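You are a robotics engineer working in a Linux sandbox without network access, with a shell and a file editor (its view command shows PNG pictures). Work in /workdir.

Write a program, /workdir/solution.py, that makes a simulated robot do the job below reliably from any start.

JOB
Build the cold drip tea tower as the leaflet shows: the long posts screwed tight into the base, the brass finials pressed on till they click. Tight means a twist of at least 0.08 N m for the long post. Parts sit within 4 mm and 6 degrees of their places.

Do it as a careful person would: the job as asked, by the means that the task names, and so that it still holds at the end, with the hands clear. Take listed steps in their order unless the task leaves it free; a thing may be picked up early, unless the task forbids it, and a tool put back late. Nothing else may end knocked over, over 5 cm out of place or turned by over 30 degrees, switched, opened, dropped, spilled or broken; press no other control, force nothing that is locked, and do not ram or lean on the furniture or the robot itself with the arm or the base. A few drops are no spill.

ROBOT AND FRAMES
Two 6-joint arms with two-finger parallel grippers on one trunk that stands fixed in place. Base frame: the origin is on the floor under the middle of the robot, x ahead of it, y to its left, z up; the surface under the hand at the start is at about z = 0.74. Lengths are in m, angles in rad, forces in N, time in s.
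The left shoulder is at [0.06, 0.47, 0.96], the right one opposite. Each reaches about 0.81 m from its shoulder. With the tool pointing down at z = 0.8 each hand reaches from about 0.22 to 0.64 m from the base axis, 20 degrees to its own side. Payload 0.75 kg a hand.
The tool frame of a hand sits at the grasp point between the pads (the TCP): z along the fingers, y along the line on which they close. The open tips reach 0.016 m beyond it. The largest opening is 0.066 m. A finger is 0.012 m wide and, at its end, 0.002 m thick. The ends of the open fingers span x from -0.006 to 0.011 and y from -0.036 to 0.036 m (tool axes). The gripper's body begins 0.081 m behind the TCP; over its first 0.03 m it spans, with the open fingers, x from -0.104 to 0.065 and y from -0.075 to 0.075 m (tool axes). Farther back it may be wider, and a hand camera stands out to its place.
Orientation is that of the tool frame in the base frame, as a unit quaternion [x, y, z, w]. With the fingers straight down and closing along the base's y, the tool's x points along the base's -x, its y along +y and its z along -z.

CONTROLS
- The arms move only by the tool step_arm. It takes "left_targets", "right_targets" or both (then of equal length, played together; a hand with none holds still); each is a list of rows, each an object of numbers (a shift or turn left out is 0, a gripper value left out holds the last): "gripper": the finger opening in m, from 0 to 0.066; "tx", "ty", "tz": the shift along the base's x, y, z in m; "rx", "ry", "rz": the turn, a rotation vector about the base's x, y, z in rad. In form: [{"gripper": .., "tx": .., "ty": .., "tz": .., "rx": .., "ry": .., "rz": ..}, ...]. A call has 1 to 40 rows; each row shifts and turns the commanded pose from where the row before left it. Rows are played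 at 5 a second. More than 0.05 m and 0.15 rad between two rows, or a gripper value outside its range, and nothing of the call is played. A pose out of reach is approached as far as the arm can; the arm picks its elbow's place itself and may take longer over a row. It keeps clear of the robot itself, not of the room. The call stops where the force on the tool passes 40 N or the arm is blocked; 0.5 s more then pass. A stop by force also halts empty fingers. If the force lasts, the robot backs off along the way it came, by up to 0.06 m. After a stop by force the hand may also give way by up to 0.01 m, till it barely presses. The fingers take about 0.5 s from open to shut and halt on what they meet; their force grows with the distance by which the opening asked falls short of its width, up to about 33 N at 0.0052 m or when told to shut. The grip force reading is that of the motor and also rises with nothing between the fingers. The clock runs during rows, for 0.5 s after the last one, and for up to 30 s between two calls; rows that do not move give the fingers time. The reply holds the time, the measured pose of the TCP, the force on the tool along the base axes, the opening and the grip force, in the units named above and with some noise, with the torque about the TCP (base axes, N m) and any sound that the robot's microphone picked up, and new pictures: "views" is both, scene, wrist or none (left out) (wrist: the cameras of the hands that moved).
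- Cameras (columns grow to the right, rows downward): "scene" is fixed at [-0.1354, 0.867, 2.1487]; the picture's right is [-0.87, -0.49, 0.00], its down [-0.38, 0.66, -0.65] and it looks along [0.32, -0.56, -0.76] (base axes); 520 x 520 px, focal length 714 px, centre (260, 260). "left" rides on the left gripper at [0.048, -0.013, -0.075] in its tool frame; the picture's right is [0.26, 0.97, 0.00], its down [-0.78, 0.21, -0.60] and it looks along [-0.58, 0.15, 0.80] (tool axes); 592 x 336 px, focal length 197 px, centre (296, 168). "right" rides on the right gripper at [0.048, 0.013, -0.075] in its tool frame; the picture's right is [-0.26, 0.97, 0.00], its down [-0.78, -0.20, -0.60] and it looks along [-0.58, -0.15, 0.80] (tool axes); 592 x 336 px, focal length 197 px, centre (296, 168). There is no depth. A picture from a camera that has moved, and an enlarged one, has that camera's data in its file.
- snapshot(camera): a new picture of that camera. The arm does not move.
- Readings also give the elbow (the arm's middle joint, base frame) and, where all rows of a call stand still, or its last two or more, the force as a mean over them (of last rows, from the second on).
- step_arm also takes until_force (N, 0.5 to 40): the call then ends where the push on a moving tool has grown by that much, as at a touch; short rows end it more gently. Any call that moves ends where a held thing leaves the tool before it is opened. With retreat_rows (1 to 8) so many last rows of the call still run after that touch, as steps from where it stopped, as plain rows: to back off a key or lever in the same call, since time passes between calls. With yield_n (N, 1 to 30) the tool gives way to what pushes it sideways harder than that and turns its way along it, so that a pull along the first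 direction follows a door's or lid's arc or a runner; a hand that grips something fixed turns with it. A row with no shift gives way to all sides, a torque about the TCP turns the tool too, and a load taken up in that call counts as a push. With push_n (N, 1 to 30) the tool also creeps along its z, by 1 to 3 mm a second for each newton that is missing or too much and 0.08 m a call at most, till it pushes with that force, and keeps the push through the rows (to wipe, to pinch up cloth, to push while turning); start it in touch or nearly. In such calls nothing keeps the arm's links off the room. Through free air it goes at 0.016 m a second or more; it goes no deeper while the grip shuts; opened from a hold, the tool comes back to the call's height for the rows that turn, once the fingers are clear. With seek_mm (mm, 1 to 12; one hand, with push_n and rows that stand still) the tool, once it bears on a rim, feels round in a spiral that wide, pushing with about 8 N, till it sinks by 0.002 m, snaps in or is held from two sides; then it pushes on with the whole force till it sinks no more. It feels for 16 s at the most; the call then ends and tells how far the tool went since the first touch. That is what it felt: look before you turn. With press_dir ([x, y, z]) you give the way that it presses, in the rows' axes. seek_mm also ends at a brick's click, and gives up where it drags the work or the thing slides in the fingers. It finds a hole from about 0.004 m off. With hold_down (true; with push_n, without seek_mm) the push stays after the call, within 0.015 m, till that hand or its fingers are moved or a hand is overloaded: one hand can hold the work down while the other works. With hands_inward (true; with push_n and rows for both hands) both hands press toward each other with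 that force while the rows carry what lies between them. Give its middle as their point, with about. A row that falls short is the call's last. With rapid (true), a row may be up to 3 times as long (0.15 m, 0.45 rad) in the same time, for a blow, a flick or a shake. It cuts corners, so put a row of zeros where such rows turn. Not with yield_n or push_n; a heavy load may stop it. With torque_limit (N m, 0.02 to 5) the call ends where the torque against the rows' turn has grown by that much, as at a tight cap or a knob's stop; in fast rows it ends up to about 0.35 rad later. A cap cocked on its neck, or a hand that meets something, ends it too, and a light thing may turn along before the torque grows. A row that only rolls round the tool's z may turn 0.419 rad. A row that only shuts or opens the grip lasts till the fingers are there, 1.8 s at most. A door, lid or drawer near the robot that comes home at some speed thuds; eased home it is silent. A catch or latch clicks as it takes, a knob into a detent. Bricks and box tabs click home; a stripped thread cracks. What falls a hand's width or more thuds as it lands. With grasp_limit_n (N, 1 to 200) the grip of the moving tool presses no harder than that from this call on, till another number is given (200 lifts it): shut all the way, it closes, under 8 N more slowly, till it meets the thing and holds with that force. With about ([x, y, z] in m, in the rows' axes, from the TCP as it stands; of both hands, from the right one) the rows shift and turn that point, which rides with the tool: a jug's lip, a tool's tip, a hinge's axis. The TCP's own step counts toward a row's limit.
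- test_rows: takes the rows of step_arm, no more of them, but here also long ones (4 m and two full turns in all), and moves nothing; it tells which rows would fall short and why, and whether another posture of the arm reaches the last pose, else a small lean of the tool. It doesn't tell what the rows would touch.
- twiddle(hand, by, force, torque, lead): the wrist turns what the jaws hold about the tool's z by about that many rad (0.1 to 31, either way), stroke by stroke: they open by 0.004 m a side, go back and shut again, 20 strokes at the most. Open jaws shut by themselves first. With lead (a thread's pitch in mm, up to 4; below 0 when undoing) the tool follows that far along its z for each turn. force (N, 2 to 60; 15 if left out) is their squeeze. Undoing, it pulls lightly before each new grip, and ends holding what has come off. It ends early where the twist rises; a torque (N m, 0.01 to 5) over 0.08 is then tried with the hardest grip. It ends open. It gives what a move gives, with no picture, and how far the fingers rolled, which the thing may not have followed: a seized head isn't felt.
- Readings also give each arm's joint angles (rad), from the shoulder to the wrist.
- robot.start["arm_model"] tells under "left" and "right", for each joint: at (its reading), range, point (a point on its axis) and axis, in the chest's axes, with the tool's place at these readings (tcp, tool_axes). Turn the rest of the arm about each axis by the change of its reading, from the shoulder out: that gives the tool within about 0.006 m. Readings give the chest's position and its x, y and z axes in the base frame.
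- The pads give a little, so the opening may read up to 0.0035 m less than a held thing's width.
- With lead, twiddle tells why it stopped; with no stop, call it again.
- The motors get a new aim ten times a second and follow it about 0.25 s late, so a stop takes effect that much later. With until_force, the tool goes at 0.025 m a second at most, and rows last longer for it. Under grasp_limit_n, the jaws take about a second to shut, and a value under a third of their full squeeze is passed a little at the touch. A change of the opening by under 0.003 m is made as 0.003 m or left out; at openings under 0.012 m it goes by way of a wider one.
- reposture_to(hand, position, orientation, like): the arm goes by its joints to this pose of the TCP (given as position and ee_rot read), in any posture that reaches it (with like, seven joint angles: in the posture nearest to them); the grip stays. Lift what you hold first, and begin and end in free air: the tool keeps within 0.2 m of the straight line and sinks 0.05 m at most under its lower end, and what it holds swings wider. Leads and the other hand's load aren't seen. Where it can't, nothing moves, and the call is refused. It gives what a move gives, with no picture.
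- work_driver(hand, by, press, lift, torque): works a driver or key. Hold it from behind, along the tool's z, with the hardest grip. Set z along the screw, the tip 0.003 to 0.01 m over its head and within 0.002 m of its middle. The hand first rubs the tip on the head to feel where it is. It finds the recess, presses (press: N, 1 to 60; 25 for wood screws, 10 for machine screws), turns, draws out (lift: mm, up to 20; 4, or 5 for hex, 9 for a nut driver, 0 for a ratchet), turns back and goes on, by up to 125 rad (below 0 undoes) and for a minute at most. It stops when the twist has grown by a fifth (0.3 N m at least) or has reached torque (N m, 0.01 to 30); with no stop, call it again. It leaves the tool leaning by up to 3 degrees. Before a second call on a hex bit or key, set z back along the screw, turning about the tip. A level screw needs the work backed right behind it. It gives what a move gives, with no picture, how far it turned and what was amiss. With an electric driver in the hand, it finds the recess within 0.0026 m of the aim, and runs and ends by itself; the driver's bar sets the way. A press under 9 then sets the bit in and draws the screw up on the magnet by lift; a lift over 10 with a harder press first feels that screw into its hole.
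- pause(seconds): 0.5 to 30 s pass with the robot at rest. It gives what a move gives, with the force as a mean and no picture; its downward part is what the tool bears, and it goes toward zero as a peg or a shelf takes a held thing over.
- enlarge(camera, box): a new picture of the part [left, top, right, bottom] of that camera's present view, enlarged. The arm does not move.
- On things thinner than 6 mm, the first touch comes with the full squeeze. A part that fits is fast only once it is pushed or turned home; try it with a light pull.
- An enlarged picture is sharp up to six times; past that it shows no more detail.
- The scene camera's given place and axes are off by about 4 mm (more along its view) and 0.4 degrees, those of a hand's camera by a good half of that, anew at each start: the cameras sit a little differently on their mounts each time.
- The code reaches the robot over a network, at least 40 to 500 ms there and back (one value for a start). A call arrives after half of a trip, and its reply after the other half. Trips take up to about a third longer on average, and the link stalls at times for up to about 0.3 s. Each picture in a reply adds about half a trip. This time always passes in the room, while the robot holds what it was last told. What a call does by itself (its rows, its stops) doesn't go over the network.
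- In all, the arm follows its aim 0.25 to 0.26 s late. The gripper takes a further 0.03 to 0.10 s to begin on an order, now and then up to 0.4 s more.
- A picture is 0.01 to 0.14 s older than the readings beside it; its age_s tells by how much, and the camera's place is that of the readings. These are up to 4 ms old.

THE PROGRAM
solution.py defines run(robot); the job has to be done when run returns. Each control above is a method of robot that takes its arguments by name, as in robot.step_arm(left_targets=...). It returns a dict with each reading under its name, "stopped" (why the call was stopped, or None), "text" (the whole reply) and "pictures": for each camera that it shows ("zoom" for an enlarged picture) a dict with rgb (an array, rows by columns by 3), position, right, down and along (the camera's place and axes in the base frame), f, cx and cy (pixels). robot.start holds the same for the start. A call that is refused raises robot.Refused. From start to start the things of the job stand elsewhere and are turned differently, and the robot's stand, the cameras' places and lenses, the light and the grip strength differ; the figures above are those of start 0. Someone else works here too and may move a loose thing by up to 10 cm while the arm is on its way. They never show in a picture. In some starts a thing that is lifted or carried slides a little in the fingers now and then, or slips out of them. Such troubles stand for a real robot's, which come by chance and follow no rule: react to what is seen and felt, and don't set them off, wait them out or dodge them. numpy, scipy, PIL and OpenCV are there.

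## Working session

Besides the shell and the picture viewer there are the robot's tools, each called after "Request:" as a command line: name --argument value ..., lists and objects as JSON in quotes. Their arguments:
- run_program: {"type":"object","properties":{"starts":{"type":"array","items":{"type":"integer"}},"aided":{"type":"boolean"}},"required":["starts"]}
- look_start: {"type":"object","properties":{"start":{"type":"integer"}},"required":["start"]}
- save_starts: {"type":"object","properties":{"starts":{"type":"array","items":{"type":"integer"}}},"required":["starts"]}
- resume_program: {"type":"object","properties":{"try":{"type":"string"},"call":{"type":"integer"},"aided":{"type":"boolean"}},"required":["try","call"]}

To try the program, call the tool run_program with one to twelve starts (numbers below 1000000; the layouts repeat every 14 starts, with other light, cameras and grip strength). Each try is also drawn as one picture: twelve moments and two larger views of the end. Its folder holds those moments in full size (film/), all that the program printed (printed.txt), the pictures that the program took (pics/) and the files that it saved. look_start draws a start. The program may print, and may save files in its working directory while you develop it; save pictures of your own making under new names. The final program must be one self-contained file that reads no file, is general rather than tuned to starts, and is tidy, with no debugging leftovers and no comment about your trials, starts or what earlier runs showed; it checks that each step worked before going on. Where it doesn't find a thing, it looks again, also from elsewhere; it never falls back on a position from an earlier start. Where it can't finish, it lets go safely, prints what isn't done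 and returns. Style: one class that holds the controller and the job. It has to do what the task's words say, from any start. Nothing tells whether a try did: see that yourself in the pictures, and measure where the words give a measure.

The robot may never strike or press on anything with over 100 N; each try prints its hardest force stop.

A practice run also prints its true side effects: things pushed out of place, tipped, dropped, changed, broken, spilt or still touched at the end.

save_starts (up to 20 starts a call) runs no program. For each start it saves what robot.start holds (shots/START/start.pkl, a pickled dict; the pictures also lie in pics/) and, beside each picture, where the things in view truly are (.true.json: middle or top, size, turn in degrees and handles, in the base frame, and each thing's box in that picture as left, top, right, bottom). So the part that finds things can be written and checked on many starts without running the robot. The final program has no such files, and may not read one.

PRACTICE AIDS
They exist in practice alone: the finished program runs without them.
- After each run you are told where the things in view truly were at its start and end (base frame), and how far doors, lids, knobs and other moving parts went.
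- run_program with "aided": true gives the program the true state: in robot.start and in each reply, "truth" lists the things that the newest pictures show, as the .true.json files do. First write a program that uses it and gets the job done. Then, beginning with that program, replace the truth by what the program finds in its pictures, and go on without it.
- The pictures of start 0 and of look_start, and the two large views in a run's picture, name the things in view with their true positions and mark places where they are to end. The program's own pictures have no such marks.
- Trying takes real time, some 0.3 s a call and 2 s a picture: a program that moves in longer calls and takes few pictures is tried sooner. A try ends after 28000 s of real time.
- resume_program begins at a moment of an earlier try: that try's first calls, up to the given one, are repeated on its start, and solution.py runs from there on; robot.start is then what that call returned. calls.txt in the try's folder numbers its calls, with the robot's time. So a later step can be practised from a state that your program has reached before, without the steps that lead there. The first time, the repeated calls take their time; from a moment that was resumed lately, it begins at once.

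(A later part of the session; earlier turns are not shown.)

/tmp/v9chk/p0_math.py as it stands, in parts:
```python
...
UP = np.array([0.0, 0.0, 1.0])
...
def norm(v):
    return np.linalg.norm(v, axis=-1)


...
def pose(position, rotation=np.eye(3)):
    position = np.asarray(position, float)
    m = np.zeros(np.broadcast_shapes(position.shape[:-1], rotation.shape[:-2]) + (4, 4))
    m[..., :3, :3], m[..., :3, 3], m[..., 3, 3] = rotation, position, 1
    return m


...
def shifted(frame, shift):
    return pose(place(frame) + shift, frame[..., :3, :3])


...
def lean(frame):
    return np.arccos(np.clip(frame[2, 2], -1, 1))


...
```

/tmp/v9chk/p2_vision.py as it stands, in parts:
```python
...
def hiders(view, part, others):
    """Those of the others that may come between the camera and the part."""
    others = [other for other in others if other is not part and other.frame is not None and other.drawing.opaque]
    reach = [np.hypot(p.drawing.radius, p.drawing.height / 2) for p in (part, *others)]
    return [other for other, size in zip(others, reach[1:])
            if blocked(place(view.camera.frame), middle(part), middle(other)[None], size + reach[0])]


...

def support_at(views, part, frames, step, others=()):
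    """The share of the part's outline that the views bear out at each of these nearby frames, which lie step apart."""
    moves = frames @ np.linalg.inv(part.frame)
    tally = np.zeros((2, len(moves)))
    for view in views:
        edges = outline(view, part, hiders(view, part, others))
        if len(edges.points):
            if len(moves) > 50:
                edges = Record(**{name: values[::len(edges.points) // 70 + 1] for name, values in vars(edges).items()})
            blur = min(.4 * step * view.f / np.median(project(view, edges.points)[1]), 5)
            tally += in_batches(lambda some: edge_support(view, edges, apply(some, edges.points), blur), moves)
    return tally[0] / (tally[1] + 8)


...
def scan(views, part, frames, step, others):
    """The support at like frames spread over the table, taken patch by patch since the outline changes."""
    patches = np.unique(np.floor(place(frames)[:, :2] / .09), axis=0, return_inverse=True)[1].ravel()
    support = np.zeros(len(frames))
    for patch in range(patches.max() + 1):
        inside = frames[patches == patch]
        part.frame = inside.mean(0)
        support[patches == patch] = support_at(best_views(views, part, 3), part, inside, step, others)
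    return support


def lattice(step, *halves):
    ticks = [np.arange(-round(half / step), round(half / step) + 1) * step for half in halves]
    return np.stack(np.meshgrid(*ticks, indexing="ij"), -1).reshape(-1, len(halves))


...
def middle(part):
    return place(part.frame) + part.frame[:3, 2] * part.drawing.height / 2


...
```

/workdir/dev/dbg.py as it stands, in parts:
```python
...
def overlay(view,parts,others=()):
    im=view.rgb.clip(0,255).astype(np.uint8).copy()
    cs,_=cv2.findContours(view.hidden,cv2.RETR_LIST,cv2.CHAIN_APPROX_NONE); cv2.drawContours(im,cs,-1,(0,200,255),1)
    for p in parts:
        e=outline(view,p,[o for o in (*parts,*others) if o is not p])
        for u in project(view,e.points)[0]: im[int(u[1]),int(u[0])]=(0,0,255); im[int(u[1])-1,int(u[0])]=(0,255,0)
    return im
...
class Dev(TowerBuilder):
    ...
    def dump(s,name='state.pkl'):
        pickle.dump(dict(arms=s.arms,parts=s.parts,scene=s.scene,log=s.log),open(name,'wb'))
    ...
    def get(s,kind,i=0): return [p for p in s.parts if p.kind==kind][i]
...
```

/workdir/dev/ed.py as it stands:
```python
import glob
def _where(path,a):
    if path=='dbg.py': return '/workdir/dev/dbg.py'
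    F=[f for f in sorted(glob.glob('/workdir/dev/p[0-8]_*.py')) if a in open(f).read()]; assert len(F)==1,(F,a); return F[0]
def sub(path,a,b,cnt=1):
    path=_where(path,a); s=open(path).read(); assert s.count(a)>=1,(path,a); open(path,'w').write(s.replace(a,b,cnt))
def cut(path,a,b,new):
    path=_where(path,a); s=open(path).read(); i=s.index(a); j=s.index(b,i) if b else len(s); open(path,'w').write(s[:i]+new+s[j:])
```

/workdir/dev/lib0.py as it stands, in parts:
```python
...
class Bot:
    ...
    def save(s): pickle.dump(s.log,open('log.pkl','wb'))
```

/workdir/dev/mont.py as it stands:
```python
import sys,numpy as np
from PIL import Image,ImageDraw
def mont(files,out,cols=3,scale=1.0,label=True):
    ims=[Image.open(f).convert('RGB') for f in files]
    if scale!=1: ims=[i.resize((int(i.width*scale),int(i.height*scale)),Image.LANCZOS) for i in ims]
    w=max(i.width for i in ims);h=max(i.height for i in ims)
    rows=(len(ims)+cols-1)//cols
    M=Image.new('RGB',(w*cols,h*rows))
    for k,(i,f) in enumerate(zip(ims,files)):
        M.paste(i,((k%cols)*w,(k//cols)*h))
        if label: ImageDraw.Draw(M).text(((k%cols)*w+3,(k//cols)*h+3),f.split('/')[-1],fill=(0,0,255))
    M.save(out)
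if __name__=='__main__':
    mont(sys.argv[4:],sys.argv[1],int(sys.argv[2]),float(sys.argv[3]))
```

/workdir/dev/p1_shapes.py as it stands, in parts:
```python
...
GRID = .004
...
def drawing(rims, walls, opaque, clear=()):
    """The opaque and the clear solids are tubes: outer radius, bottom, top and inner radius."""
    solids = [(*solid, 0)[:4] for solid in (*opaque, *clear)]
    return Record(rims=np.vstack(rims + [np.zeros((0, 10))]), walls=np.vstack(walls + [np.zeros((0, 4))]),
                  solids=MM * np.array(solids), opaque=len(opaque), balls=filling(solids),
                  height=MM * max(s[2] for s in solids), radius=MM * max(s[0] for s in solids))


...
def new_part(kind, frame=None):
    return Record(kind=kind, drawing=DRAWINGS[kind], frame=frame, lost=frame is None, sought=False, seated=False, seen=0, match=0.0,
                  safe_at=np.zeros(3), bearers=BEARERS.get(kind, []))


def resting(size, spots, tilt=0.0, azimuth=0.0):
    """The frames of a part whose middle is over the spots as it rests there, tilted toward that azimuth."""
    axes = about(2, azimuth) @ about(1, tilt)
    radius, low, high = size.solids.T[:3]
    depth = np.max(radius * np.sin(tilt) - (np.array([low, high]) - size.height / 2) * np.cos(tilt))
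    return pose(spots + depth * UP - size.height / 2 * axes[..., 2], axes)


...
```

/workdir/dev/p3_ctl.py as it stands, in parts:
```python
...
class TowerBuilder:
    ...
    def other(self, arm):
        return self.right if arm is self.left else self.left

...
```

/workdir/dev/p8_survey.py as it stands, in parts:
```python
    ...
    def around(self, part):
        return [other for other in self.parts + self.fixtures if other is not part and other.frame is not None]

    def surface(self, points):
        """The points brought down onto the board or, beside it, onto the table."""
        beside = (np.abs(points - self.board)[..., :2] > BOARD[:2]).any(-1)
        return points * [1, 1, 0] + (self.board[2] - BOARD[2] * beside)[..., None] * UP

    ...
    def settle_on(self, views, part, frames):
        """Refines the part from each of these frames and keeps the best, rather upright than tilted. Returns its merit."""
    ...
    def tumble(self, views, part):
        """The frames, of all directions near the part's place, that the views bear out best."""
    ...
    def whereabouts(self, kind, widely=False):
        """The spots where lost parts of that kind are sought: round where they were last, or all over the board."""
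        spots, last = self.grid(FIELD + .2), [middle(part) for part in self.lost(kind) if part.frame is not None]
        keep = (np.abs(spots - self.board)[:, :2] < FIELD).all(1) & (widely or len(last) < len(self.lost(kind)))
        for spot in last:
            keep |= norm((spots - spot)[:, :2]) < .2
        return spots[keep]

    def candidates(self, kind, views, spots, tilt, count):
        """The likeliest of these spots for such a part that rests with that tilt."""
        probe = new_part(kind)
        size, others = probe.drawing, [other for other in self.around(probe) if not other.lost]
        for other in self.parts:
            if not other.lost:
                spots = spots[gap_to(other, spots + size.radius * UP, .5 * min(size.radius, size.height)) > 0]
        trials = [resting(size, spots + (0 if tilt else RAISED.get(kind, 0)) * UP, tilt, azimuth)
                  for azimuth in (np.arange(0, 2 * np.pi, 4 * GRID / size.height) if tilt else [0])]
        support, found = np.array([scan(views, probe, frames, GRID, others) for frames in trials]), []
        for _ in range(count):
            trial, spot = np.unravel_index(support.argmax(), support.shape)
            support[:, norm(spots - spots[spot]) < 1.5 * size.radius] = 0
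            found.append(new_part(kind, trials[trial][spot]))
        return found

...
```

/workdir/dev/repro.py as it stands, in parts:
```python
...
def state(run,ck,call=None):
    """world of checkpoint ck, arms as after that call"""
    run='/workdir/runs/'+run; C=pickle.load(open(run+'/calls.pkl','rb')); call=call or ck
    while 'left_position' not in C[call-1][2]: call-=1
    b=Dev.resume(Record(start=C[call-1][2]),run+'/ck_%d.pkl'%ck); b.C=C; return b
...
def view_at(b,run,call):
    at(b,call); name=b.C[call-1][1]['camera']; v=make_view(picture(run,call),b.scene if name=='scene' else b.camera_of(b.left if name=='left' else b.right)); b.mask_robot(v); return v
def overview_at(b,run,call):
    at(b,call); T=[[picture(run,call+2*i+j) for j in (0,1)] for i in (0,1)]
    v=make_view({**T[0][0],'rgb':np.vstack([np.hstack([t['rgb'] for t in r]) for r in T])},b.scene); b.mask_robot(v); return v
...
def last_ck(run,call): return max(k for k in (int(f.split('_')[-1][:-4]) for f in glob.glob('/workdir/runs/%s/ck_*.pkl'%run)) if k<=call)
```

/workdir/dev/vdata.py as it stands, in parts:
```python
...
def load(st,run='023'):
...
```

View /tmp/m.png

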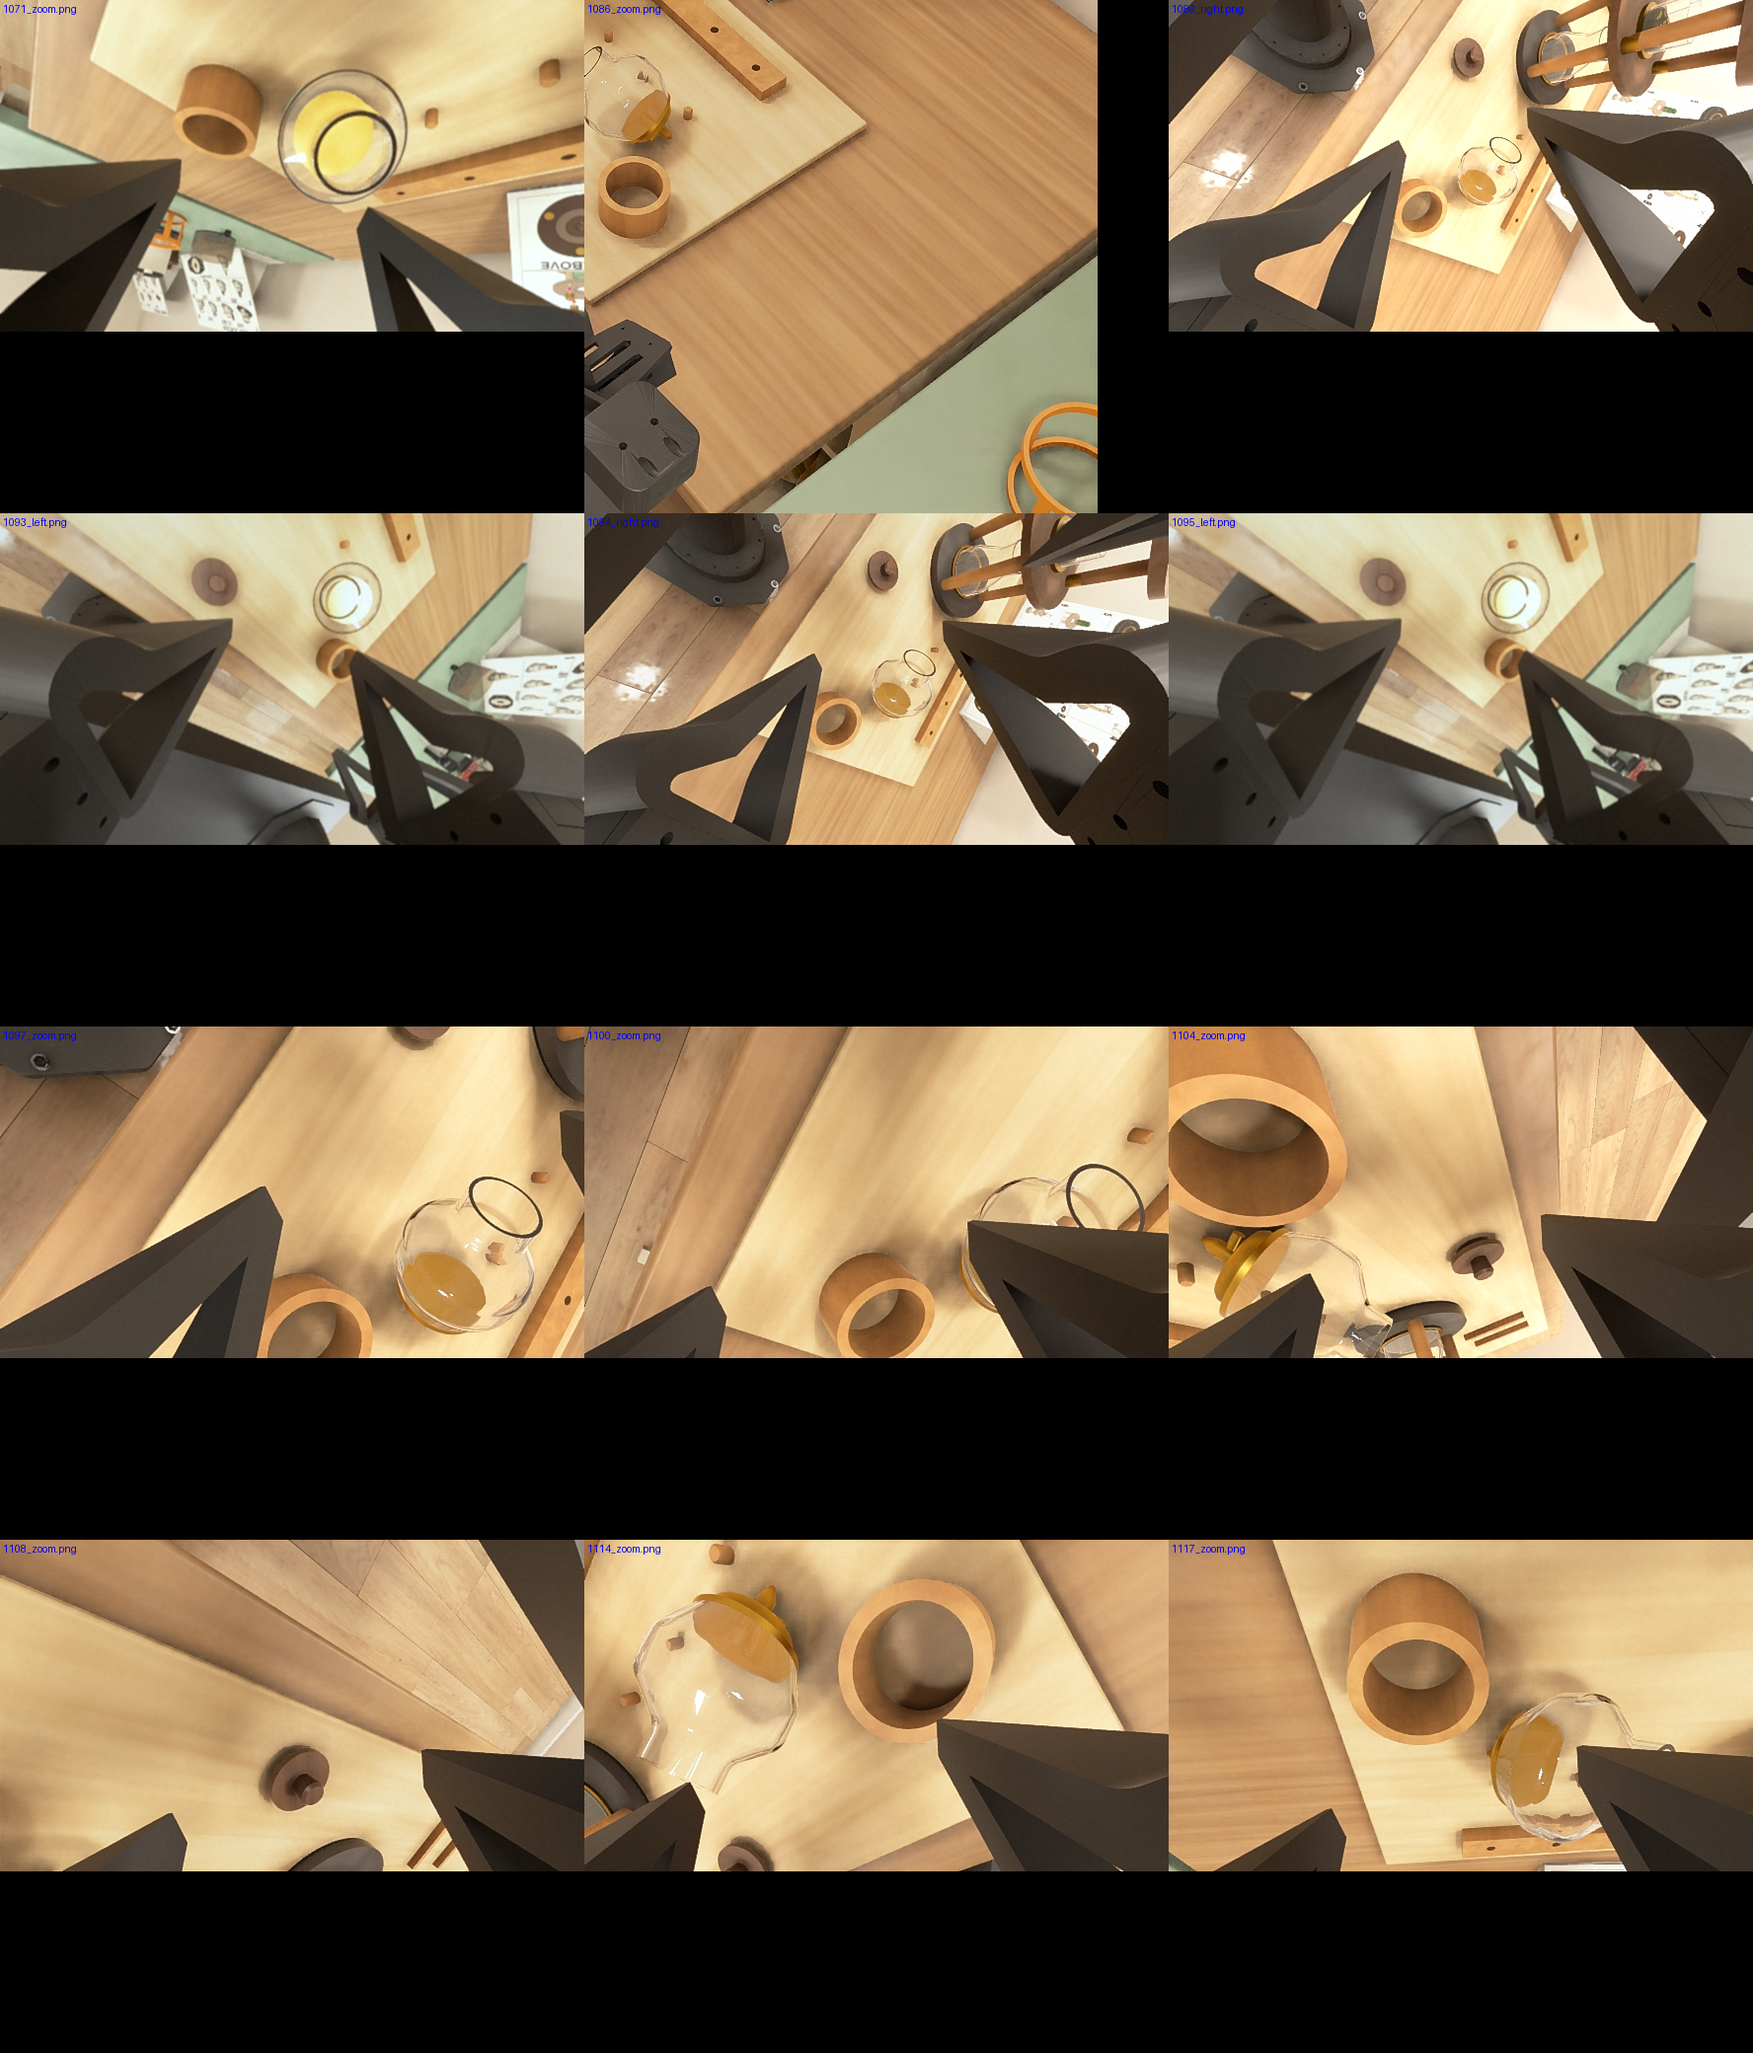

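```bash
cd /workdir; cat > dev/t_r9.py <<'E'
exec(open('/workdir/dev/repro.py').read())
run='033_start89'; b=state(run,last_ck(run,1019),1034); part=b.get('globe'); part.lost=True
true=np.array([.460,-.203,.793])
views=[overview_at(b,run,1031)]+[view_at(b,run,k) for k in (1037,1041,1042,1043)]
p=new_part('globe',pose(true-.063*UP))
t=time.process_time(); fr=b.tumble(views,p); print('cpu',time.process_time()-t)
for f in fr:
    p.frame=f; m=b.settle_on(views,p,[f]); print('%.2f'%m,p.seen,middle(p)*1e3,p.frame[:3,2]*1e3,'lean %.2f'%lean(p.frame))
print(b.settle_on(views,p,fr)); best=p.frame; print(middle(p)*1e3,lean(p.frame))
for i,v in enumerate(views): Image.fromarray(overlay(v,[p],b.around(p))).save('/tmp/g%d.png'%i)
az=np.arctan2(best[1,2],best[0,2])
for tilt in (.9,1.0,1.15,1.3):
    q=new_part('globe',resting(p.drawing,b.surface(true),tilt,az)); print(tilt,middle(q)*1e3, scan(views,q,shifted(q.frame,lattice(.004,.012,.012,0)),GRID,[o for o in b.around(p) if not o.lost]).max())
spots=b.whereabouts('globe'); print('nearest spot',norm((spots-true)[:,:2]).min())
for n in (3,5):
  for tilt in (0,1.15):
    t=time.process_time()
    for c in b.candidates('globe',views[:n],spots,tilt,4):
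        s=scan(views[:n],Record(**vars(c)),c.frame[None],GRID,[o for o in b.around(p) if not o.lost])
        print(n,tilt,middle(c)*1e3,c.frame[:3,2]*1e3,s*100,'%.2f'%b.settle_on(views[:n],c,[c.frame]),c.seen)
    print('cpu',time.process_time()-t)
E
python3 dev/t_r9.py; python3 dev/mont.py /tmp/m.png 3 1 /tmp/g1.png /tmp/g2.png /tmp/g3.png
```

```text
cpu 3.0055773390000002
0.19 496 [ 453.5 -193.6  812.8] [   0.    0. 1000.] lean 0.00
0.41 298 [ 444.6 -193.   818.4] [ 271.3 -127.9 -954. ] lean 2.84
0.52 245 [ 444.5 -193.2  816.2] [-173.9 -531.2 -829.2] lean 2.55
0.48 304 [ 461.2 -206.   796.8] [-975.6  151.4  158.8] lean 1.41
0.54 340 [ 460.1 -199.9  796.7] [-860.3  509.2  -24.2] lean 1.60
0.48 378 [ 457.9 -202.7  800.9] [-775.7  606.6 -174.1] lean 1.75
0.44 158 [ 459.7 -201.   797.9] [-923.6  171.5  342.9] lean 1.22
0.5366666666666666
[ 460.1 -199.9  796.7] 1.5950446780820617
0.9 [ 460. -203.  793.] 0.22600240057164972
1.0 [ 460.  -203.   792.8] 0.17499146461486817
1.15 [ 460.  -203.   794.2] 0.17415511315784923
1.3 [ 460.  -203.   795.7] 0.15414450699801271
nearest spot 0.0020552337006632124
3 0 [ 357.1 -341.3  813. ] [   0.    0. 1000.] [37.5] 0.27 152
3 0 [453.1 -29.3 813. ] [   0.    0. 1000.] [23.8] -0.74 266
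3 0 [ 405.1 -285.3  813. ] [   0.    0. 1000.] [16.4] 0.18 198
3 0 [333.1 -89.3 813. ] [   0.    0. 1000.] [10.3] 0.10 281
cpu 1.842804000000001
3 1.15 [317.1   6.7 794.2] [912.8   0.  408.5] [54.2] 0.08 265
3 1.15 [425.1  18.7 794.2] [883.5 229.3 408.5] [49.1] -0.74 108
3 1.15 [ 357.1 -337.3  794.2] [-72.9 909.8 408.5] [26.3] 0.24 149
3 1.15 [ 201.1 -177.3  784.2] [-901.1 -145.4  408.5] [34.2] 0.31 121
cpu 25.520826934
5 0 [ 357.1 -341.3  813. ] [   0.    0. 1000.] [38.3] 0.31 194
5 0 [453.1 -29.3 813. ] [   0.    0. 1000.] [24.] -0.75 393
5 0 [ 305.1 -153.3  813. ] [   0.    0. 1000.] [16.] 0.25 451
5 0 [ 577.1 -173.3  813. ] [   0.    0. 1000.] [18.1] 0.21 416
cpu 2.643702850000004
5 1.15 [317.1   6.7 794.2] [912.8   0.  408.5] [53.6] 0.09 357
5 1.15 [ 329.1 -221.3  794.2] [912.8   0.  408.5] [37.4] 0.24 311
5 1.15 [ 389.1 -273.3  794.2] [-72.9 909.8 408.5] [12.8] 0.19 319
5 1.15 [ 221.1 -189.3  784.2] [-551.6 -727.2  408.5] [38.4] 0.17 310
cpu 28.219157242
```

```bash
cd /workdir; cat > dev/t_r9.py <<'E'
exec(open('/workdir/dev/repro.py').read())
run='033_start89'; b=state(run,last_ck(run,1019),1034); part=b.get('globe'); part.lost=True
true=np.array([.460,-.203,.793])
views=[view_at(b,run,k) for k in (1019,1045,1048,1061,1064)]
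p=new_part('globe',pose(true-.063*UP)); res=[]
for az in np.arange(1.2,2.4,.15):
  for tilt in (1.0,1.2):
    f=resting(p.drawing,b.surface(true),tilt,az); m=b.settle_on(views,p,[f]); res.append((m,p.frame)); print('%.2f %.2f: %.2f'%(az,tilt,m),p.seen,middle(p)*1e3,p.frame[:3,2]*1e3,'lean %.2f'%lean(p.frame))
p.frame=max(res,key=lambda r:r[0])[1]; pickle.dump(p.frame,open('/tmp/g89.pkl','wb'))
views+=[view_at(b,run,k) for k in (1037,1041,1042)]+[overview_at(b,run,1031)]
for i,v in enumerate(views): Image.fromarray(overlay(v,[p],b.around(p))).save('/tmp/g%d.png'%i)
Image.open('/tmp/g8.png').crop((300,400,892,736)).save('/tmp/g8.png')
E
python3 dev/t_r9.py; python3 dev/mont.py /tmp/m.png 3 1 /tmp/g[0-8].png
```

```text
1.20 1.00: 0.29 351 [ 454.6 -199.8  797.1] [ 91.7 687.1 720.7] lean 0.77
1.20 1.20: 0.38 157 [ 463.6 -202.8  795.1] [347.7 863.7 364.8] lean 1.20
1.35 1.00: 0.26 357 [ 465.  -202.3  794.1] [ 96.3 735.3 670.8] lean 0.84
1.35 1.20: 0.29 243 [ 464.4 -203.3  794.2] [233.8 886.6 399.1] lean 1.16
1.50 1.00: 0.29 353 [ 468.2 -197.3  793. ] [-55.6 792.1 607.8] lean 0.92
1.50 1.20: 0.32 295 [ 468.3 -201.8  794.1] [ -8.1 906.8 421.6] lean 1.14
1.65 1.00: 0.33 396 [ 453.1 -204.   798.2] [-159.6  739.3  654.2] lean 0.86
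1.65 1.20: 0.33 314 [ 473.1 -202.3  795.2] [-192.   927.2  321.8] lean 1.24
1.80 1.00: 0.30 409 [ 463.8 -200.3  794.1] [-209.9  729.9  650.5] lean 0.86
1.80 1.20: 0.31 315 [ 458.3 -201.9  797.7] [-260.8  887.8  379.3] lean 1.18
1.95 1.00: 0.40 325 [ 459.  -201.5  793.6] [-368.3  683.7  630. ] lean 0.89
1.95 1.20: 0.35 330 [ 456.1 -199.8  795.1] [-442.4  759.7  476.5] lean 1.07
2.10 1.00: 0.49 310 [ 460.2 -200.2  793.3] [-408.8  633.3  657.1] lean 0.85
2.10 1.20: 0.31 259 [ 455.9 -202.5  799.2] [-582.   636.4  506.1] lean 1.04
2.25 1.00: 0.64 268 [ 457.5 -200.2  793.5] [-444.8  606.8  658.7] lean 0.85
2.25 1.20: 0.30 233 [ 461.2 -202.1  794.3] [-655.6  611.7  442.8] lean 1.11
```

View /tmp/m.png

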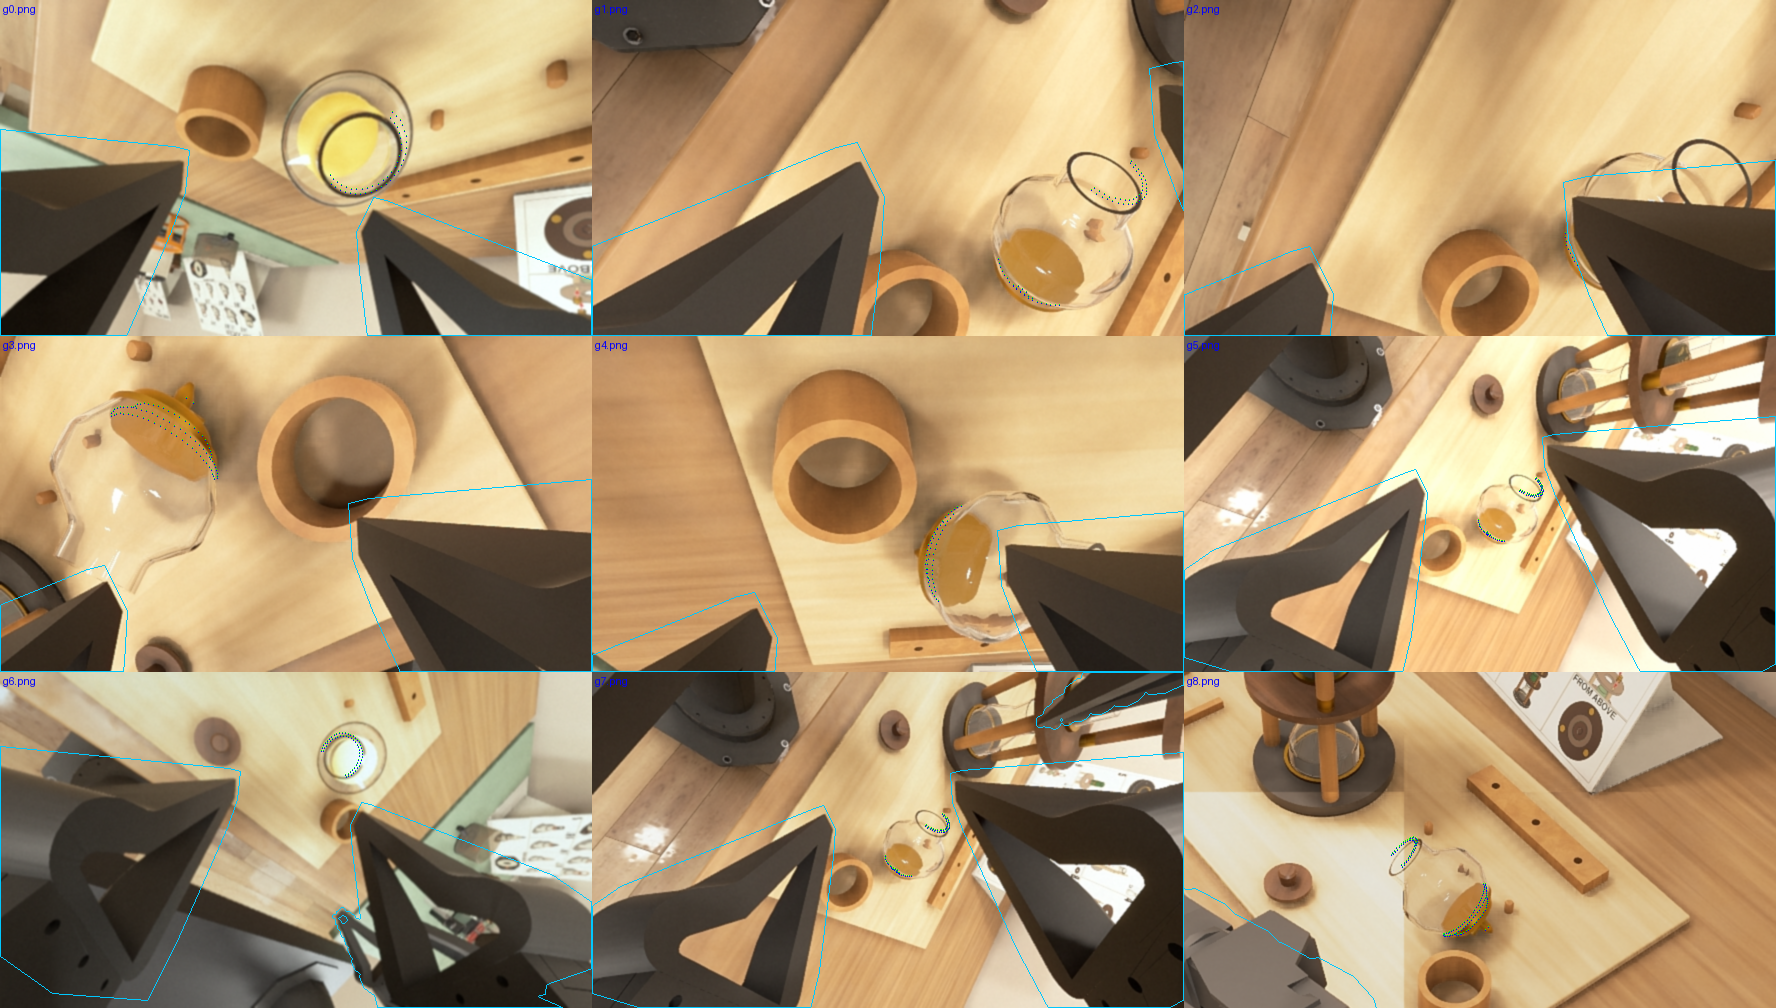

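```bash
cd /workdir/dev; cat > /tmp/fix2.py <<'E'
import sys; sys.path.insert(0,'/workdir/dev')
from ed import *
sub('','if other is not part and other.frame is not None and other.drawing.opaque]','if other is not part and not other.lost and other.drawing.opaque]')
sub('','def support_at(views, part, frames, step, others=()):','def support_at(views, part, frames, step, others, caution=8):')
sub('','''which lie step apart."""
    moves''','''which lie step apart.

    So many unmatched samples are added as caution, so that a few lucky ones don't count for much.
    """
    moves''')
sub('','return tally[0] / (tally[1] + 8)','return tally[0] / (tally[1] + caution)')
sub('','part, inside, step, others)','part, inside, step, others, caution=40)')
sub('','size, others = probe.drawing, [other for other in self.around(probe) if not other.lost]','size, others = probe.drawing, self.around(probe)')
sub('','if other is not part and other.frame is not None]\n\n    def surface','if other is not part and not other.lost]\n\n    def surface')
E
python3 /tmp/fix2.py; cat > t_r9.py <<'E'
exec(open('/workdir/dev/repro.py').read())
run='033_start89'; b=state(run,last_ck(run,1019),1034); part=b.get('globe'); part.lost=True
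true=np.array([.460,-.203,.793]); F=pickle.load(open('/tmp/g89.pkl','rb'))
close=[view_at(b,run,k) for k in (1019,1045,1048,1061,1064)]
p=new_part('globe',F); print('close',b.settle_on(close,p,[F]),p.seen,middle(p)*1e3,p.frame[:3,2]*1e3,lean(p.frame)); F=p.frame; pickle.dump(F,open('/tmp/g89.pkl','wb'))
views=[overview_at(b,run,1031)]+[view_at(b,run,k) for k in (1037,1041,1042,1043)]
print('whole',b.settle_on(views,p,[F]),p.seen,middle(p)*1e3,p.frame[:3,2]*1e3,lean(p.frame))
for V in (views,close):
  p=new_part('globe',pose(true-.063*UP)); p.frame=F
  fr=b.tumble(V,p)
  for f in fr:
    p.frame=f; m=b.settle_on(V,p,[f]); print('  %.2f'%m,p.seen,middle(p)*1e3,p.frame[:3,2]*1e3,'lean %.2f'%lean(p.frame))
  print()
spots=b.whereabouts('globe')
for n in (1,3,5):
  for tilt in (.85,):
    t=time.process_time()
    for c in b.candidates('globe',views[:n],spots,tilt,4):
        s=scan(views[:n],Record(**vars(c)),c.frame[None],GRID,[o for o in b.around(p) if not o.lost])
        print(n,tilt,middle(c)*1e3,c.frame[:3,2]*1e3,s*100,'%.2f'%b.settle_on(views[:n],c,[c.frame]),c.seen)
    print('cpu',time.process_time()-t)
E
python3 t_r9.py
```

```text
close 0.7094736842105263 341 [ 460.9 -203.9  794.4] [-433.9  599.2  672.8] 0.8327945086110308
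whole 0.8373553719008264 585 [ 460.2 -203.9  793.8] [-435.9  605.2  666.2] 0.8417370331287377
  0.19 558 [ 451.8 -198.2  811.9] [   0.    0. 1000.] lean 0.00
  0.56 266 [ 444.4 -192.9  816.1] [-175.5 -531.  -829. ] lean 2.55
  0.34 575 [ 457.1 -203.2  801.7] [-849.9  526.8  -11.5] lean 1.58
  0.83 587 [ 460.3 -203.8  793.8] [-436.2  605.5  665.7] lean 0.84
  0.52 265 [ 444.1 -192.8  817. ] [-127.9 -170.4 -977. ] lean 2.93
  0.39 514 [ 454.2 -212.7  801.4] [-597.5  796.3  -94.5] lean 1.67
  0.43 309 [ 442.2 -194.7  818.1] [ 222.8 -344.7 -911.9] lean 2.72

  0.29 369 [ 450.1 -203.1  813.6] [   0.    0. 1000.] lean 0.00
  0.44 226 [ 454.4 -204.3  801.8] [-201.2  882.6 -424.9] lean 2.01
  0.82 388 [ 461.5 -205.2  793.6] [-434.9  610.5  661.9] lean 0.85
  0.47 239 [ 442.6 -200.9  810.7] [962.1 265.3 -62.8] lean 1.63
  0.43 209 [ 450.5 -204.9  813.1] [-457.6  742.4 -489.3] lean 2.08
  0.48 247 [ 450.4 -205.7  805.7] [ 311.5  941.7 -127.2] lean 1.70
  0.36 244 [ 451.7 -199.2  802.1] [ 720.1 -693.   -35.7] lean 1.61
Traceback (most recent call last):
  File "/workdir/dev/t_r9.py", line 20, in <module>
    print(n,tilt,middle(c)*1e3,c.frame[:3,2]*1e3,s*100,'%.2f'%b.settle_on(views[:n],c,[c.frame]),c.seen)
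                                                              ~~~~~~~~~~~^^^^^^^^^^^^^^^^^^^^^^^
  File "/tmp/build_11924.py", line 1821, in settle_on
    merit, part.frame = max(results, key=lambda result: result[0])
                        ~~~^^^^^^^^^^^^^^^^^^^^^^^^^^^^^^^^^^^^^^^
ValueError: max() iterable argument is empty
```

```bash
cd /workdir/dev; python3 - <<'E'
s=open('t_r9.py').read()
i=s.index('for V in'); j=s.index('spots=')
s=s[:i]+s[j:]
s=s.replace('for n in (1,3,5)','for n in (2,3,5)').replace('(.85,)','(.83,1.15)')
open('t_r9.py','w').write(s)
E
python3 t_r9.py; grep -h "found globe" ../runs/0[23]*/log.txt | cut -c1-150
```

```text
close 0.8104109589041095 345 [ 461.6 -204.5  793.5] [-433.5  612.5  661. ] 0.8486619986877001
whole 0.8358415841584159 586 [ 460.2 -203.9  793.8] [-435.9  605.4  666. ] 0.8420026020388269
2 0.83 [457.1 -29.3 794.4] [533.9 509.4 674.9] [47.8] -0.70 106
2 0.83 [ 213.1 -205.3  784.4] [ 34.7 737.1 674.9] [32.9] 0.20 52
2 0.83 [413.1  26.7 794.4] [714.3 185.4 674.9] [32.3] -0.74 155
2 0.83 [ 457.1 -205.3  794.4] [-409.3  614.   674.9] [37.1] 0.80 293
cpu 17.822602095
2 1.15 [317.1  18.7 794.2] [911.1 -55.6 408.5] [41.2] 0.14 99
2 1.15 [425.1  18.7 794.2] [883.5 229.3 408.5] [36.8] -0.74 108
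2 1.15 [ 381.1 -297.3  794.2] [-901.1 -145.4  408.5] [18.7] 0.12 125
2 1.15 [ 221.1 -189.3  784.2] [-551.6 -727.2  408.5] [30.5] 0.16 127
cpu 17.174966965000003
3 0.83 [465.1 -29.3 794.4] [465.1 572.9 674.9] [40.5] -0.62 92
3 0.83 [417.1  22.7 794.4] [714.3 185.4 674.9] [38.6] -0.66 191
3 0.83 [ 401.1 -269.3  794.4] [714.3 185.4 674.9] [23.2] 0.22 273
3 0.83 [ 457.1 -205.3  794.4] [-409.3  614.   674.9] [38.8] 0.81 383
cpu 27.501256882
3 1.15 [317.1   6.7 794.2] [912.8   0.  408.5] [43.4] 0.08 265
3 1.15 [425.1  18.7 794.2] [883.5 229.3 408.5] [36.8] -0.74 108
3 1.15 [ 457.1 -205.3  794.2] [797.5 443.9 408.5] [35.5] 0.38 189
3 1.15 [ 357.1 -337.3  794.2] [-72.9 909.8 408.5] [21.] 0.24 149
cpu 25.792574362999993
5 0.83 [457.1 -29.3 794.4] [533.9 509.4 674.9] [51.1] -0.77 260
5 0.83 [ 401.1 -269.3  794.4] [714.3 185.4 674.9] [26.1] 0.23 476
5 0.83 [ 197.1 -185.3  784.4] [-728.5 -117.6  674.9] [28.9] 0.32 265
5 0.83 [ 441.1 -209.3  794.4] [-151.6  722.2  674.9] [28.7] 0.82 585
cpu 31.26582552100001
5 1.15 [317.1   6.7 794.2] [912.8   0.  408.5] [45.6] 0.09 357
5 1.15 [425.1  18.7 794.2] [905.4 115.6 408.5] [40.8] -0.70 134
5 1.15 [ 221.1 -189.3  784.2] [-551.6 -727.2  408.5] [32.8] 0.17 310
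5 1.15 [ 389.1 -273.3  794.2] [-72.9 909.8 408.5] [11.2] 0.17 463
cpu 29.997838960999985
   found globe (array([ 456.3, -351.7,  805.2]), array([   0.,    0., 1000.])) 1175 t1841
   found globe (array([ 347.3, -440.3,  816.2]), array([   0.,    0., 1000.])) 369 t830
   found globe (array([ 348.1, -341.5,  816.3]), array([   0.,    0., 1000.])) 628 t1317
   found globe (array([ 348. , -341.2,  816.4]), array([   0.,    0., 1000.])) 883 t1890
   found globe (array([ 387.8, -179.9,  793.7]), array([-584.4,  466. ,  664.3])) 901 t1933
   found globe (array([732.8, -16.6, 783. ]), array([776.7, -31.9, 629.1])) 1451 t3183
   found globe (array([725.7, -44.7, 789.6]), array([830. , -82.4, 551.7])) 1530 t3460
   found globe (array([714.3, -24.8, 804.8]), array([-179.9,  580.2, -794.4])) 1596 t3704
   found globe (array([835.2,  79.4, 786. ]), array([ -63.2, -998. ,    2.9])) 1693 t4050
   found globe (array([730.2,  38. , 797.6]), array([993.8,  88.3,  67.9])) 1757 t4273
   found globe (array([837.8, 158. , 783.1]), array([858.1,  22.9, 513.1])) 1841 t4536
   found globe (array([861.9, 214.7, 789.9]), array([951.8, 304.8, -35.4])) 1868 t4594
   found globe (array([727.9,  81.1, 804.1]), array([943.1, -18.2, 332.1])) 1925 t4819
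   found globe (array([ 324.7, -466.4,  812.6]), array([   0.,    0., 1000.])) 1213 t2545
   found globe (array([ 286.8, -415.2,  802.2]), array([   0.,    0., 1000.])) 764 t1788
   found globe (array([589.8, 236.3, 812.9]), array([   0.,    0., 1000.])) 1076 t2328
   found globe (array([ 303.1, -151.5,  814.9]), array([-33.2, -65.4, 997.3])) 1280 t3043
   found globe (array([ 742.1, -132.4,  787.1]), array([217.8, 974.5, -53.8])) 1417 t3537
```

```bash
cd /workdir; python3 - <<'E'
import re,glob,collections,numpy as np
D=collections.defaultdict(list)
for f in glob.glob('runs/02[89]_start*/log.txt')+glob.glob('runs/03*_start*/log.txt'):
    L=open(f).read().split('\n')
    for i,l in enumerate(L[:-2]):
        if l.startswith('== plan'):
            m=re.match(r'\s+\d+ t\d+ ([a-z ]+) (\d+) ([\d.]+) \[',L[i+1])
            if m and 'not where' not in L[i+2]: n=int(m.group(2)); D[m.group(1)].append(float(m.group(3))*n/(n+20))
for k,v in D.items(): print(k,len(v),np.round(np.percentile(v,[0,3,10,25,50]),2))
E
sed -n 1,60p dev/t_find.py
```

```text
lid 47 [0.38 0.4  0.52 0.61 0.66]
long post 117 [0.49 0.74 0.76 0.8  0.83]
flask 40 [0.74 0.77 0.8  0.82 0.82]
shelf 77 [0.39 0.58 0.59 0.66 0.71]
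glass 39 [0.48 0.5  0.6  0.63 0.67]
short post 111 [0.62 0.66 0.73 0.77 0.79]
finial 110 [0.49 0.5  0.52 0.55 0.58]
globe 32 [0.56 0.56 0.67 0.73 0.82]
exec(open('/workdir/dev/vdata.py').read())
for st in sys.argv[1:]:
    b,scene,views=load(st); t=time.process_time(); print('start',st)
    b.find('base',[scene])
    if b.base.lost: print('no base'); continue
    b.board=place(b.base.frame)*[1,1,0]+.75*UP; b.find('shelf',[scene])
    extra=[v for v in views if v.tag!='cal']
    def look_from(arm,spot,*a,**k): print('    look',arm.name,spot*1e3,[p.kind for p in b.parts if p.lost]); return False
    b.look_from=look_from
    b.inspect=lambda p: print('    inspect',p.kind,middle(p)*1e3) or [scene]+views
    b.register([scene]+[v for v in views if v.tag=='cal'])
    print('  ',' '.join('%s:%s'%(p.kind,'LOST' if p.lost else '%.0f/%.0f'%(norm(err(b,p.kind,p.frame)),np.degrees(lean(p.frame)))) for p in b.parts if p.kind!='cup' or p.lost))
    print('  cups',[(place(c.frame)-b.board)*1e3 for c in b.fixtures if c.kind=='cup'],[trust(c) for c in b.fixtures if c.kind=='cup'],len(b.fixtures))
    print('  cpu %.1f mem %d'%(time.process_time()-t,resource.getrusage(0).ru_maxrss/1024))
```

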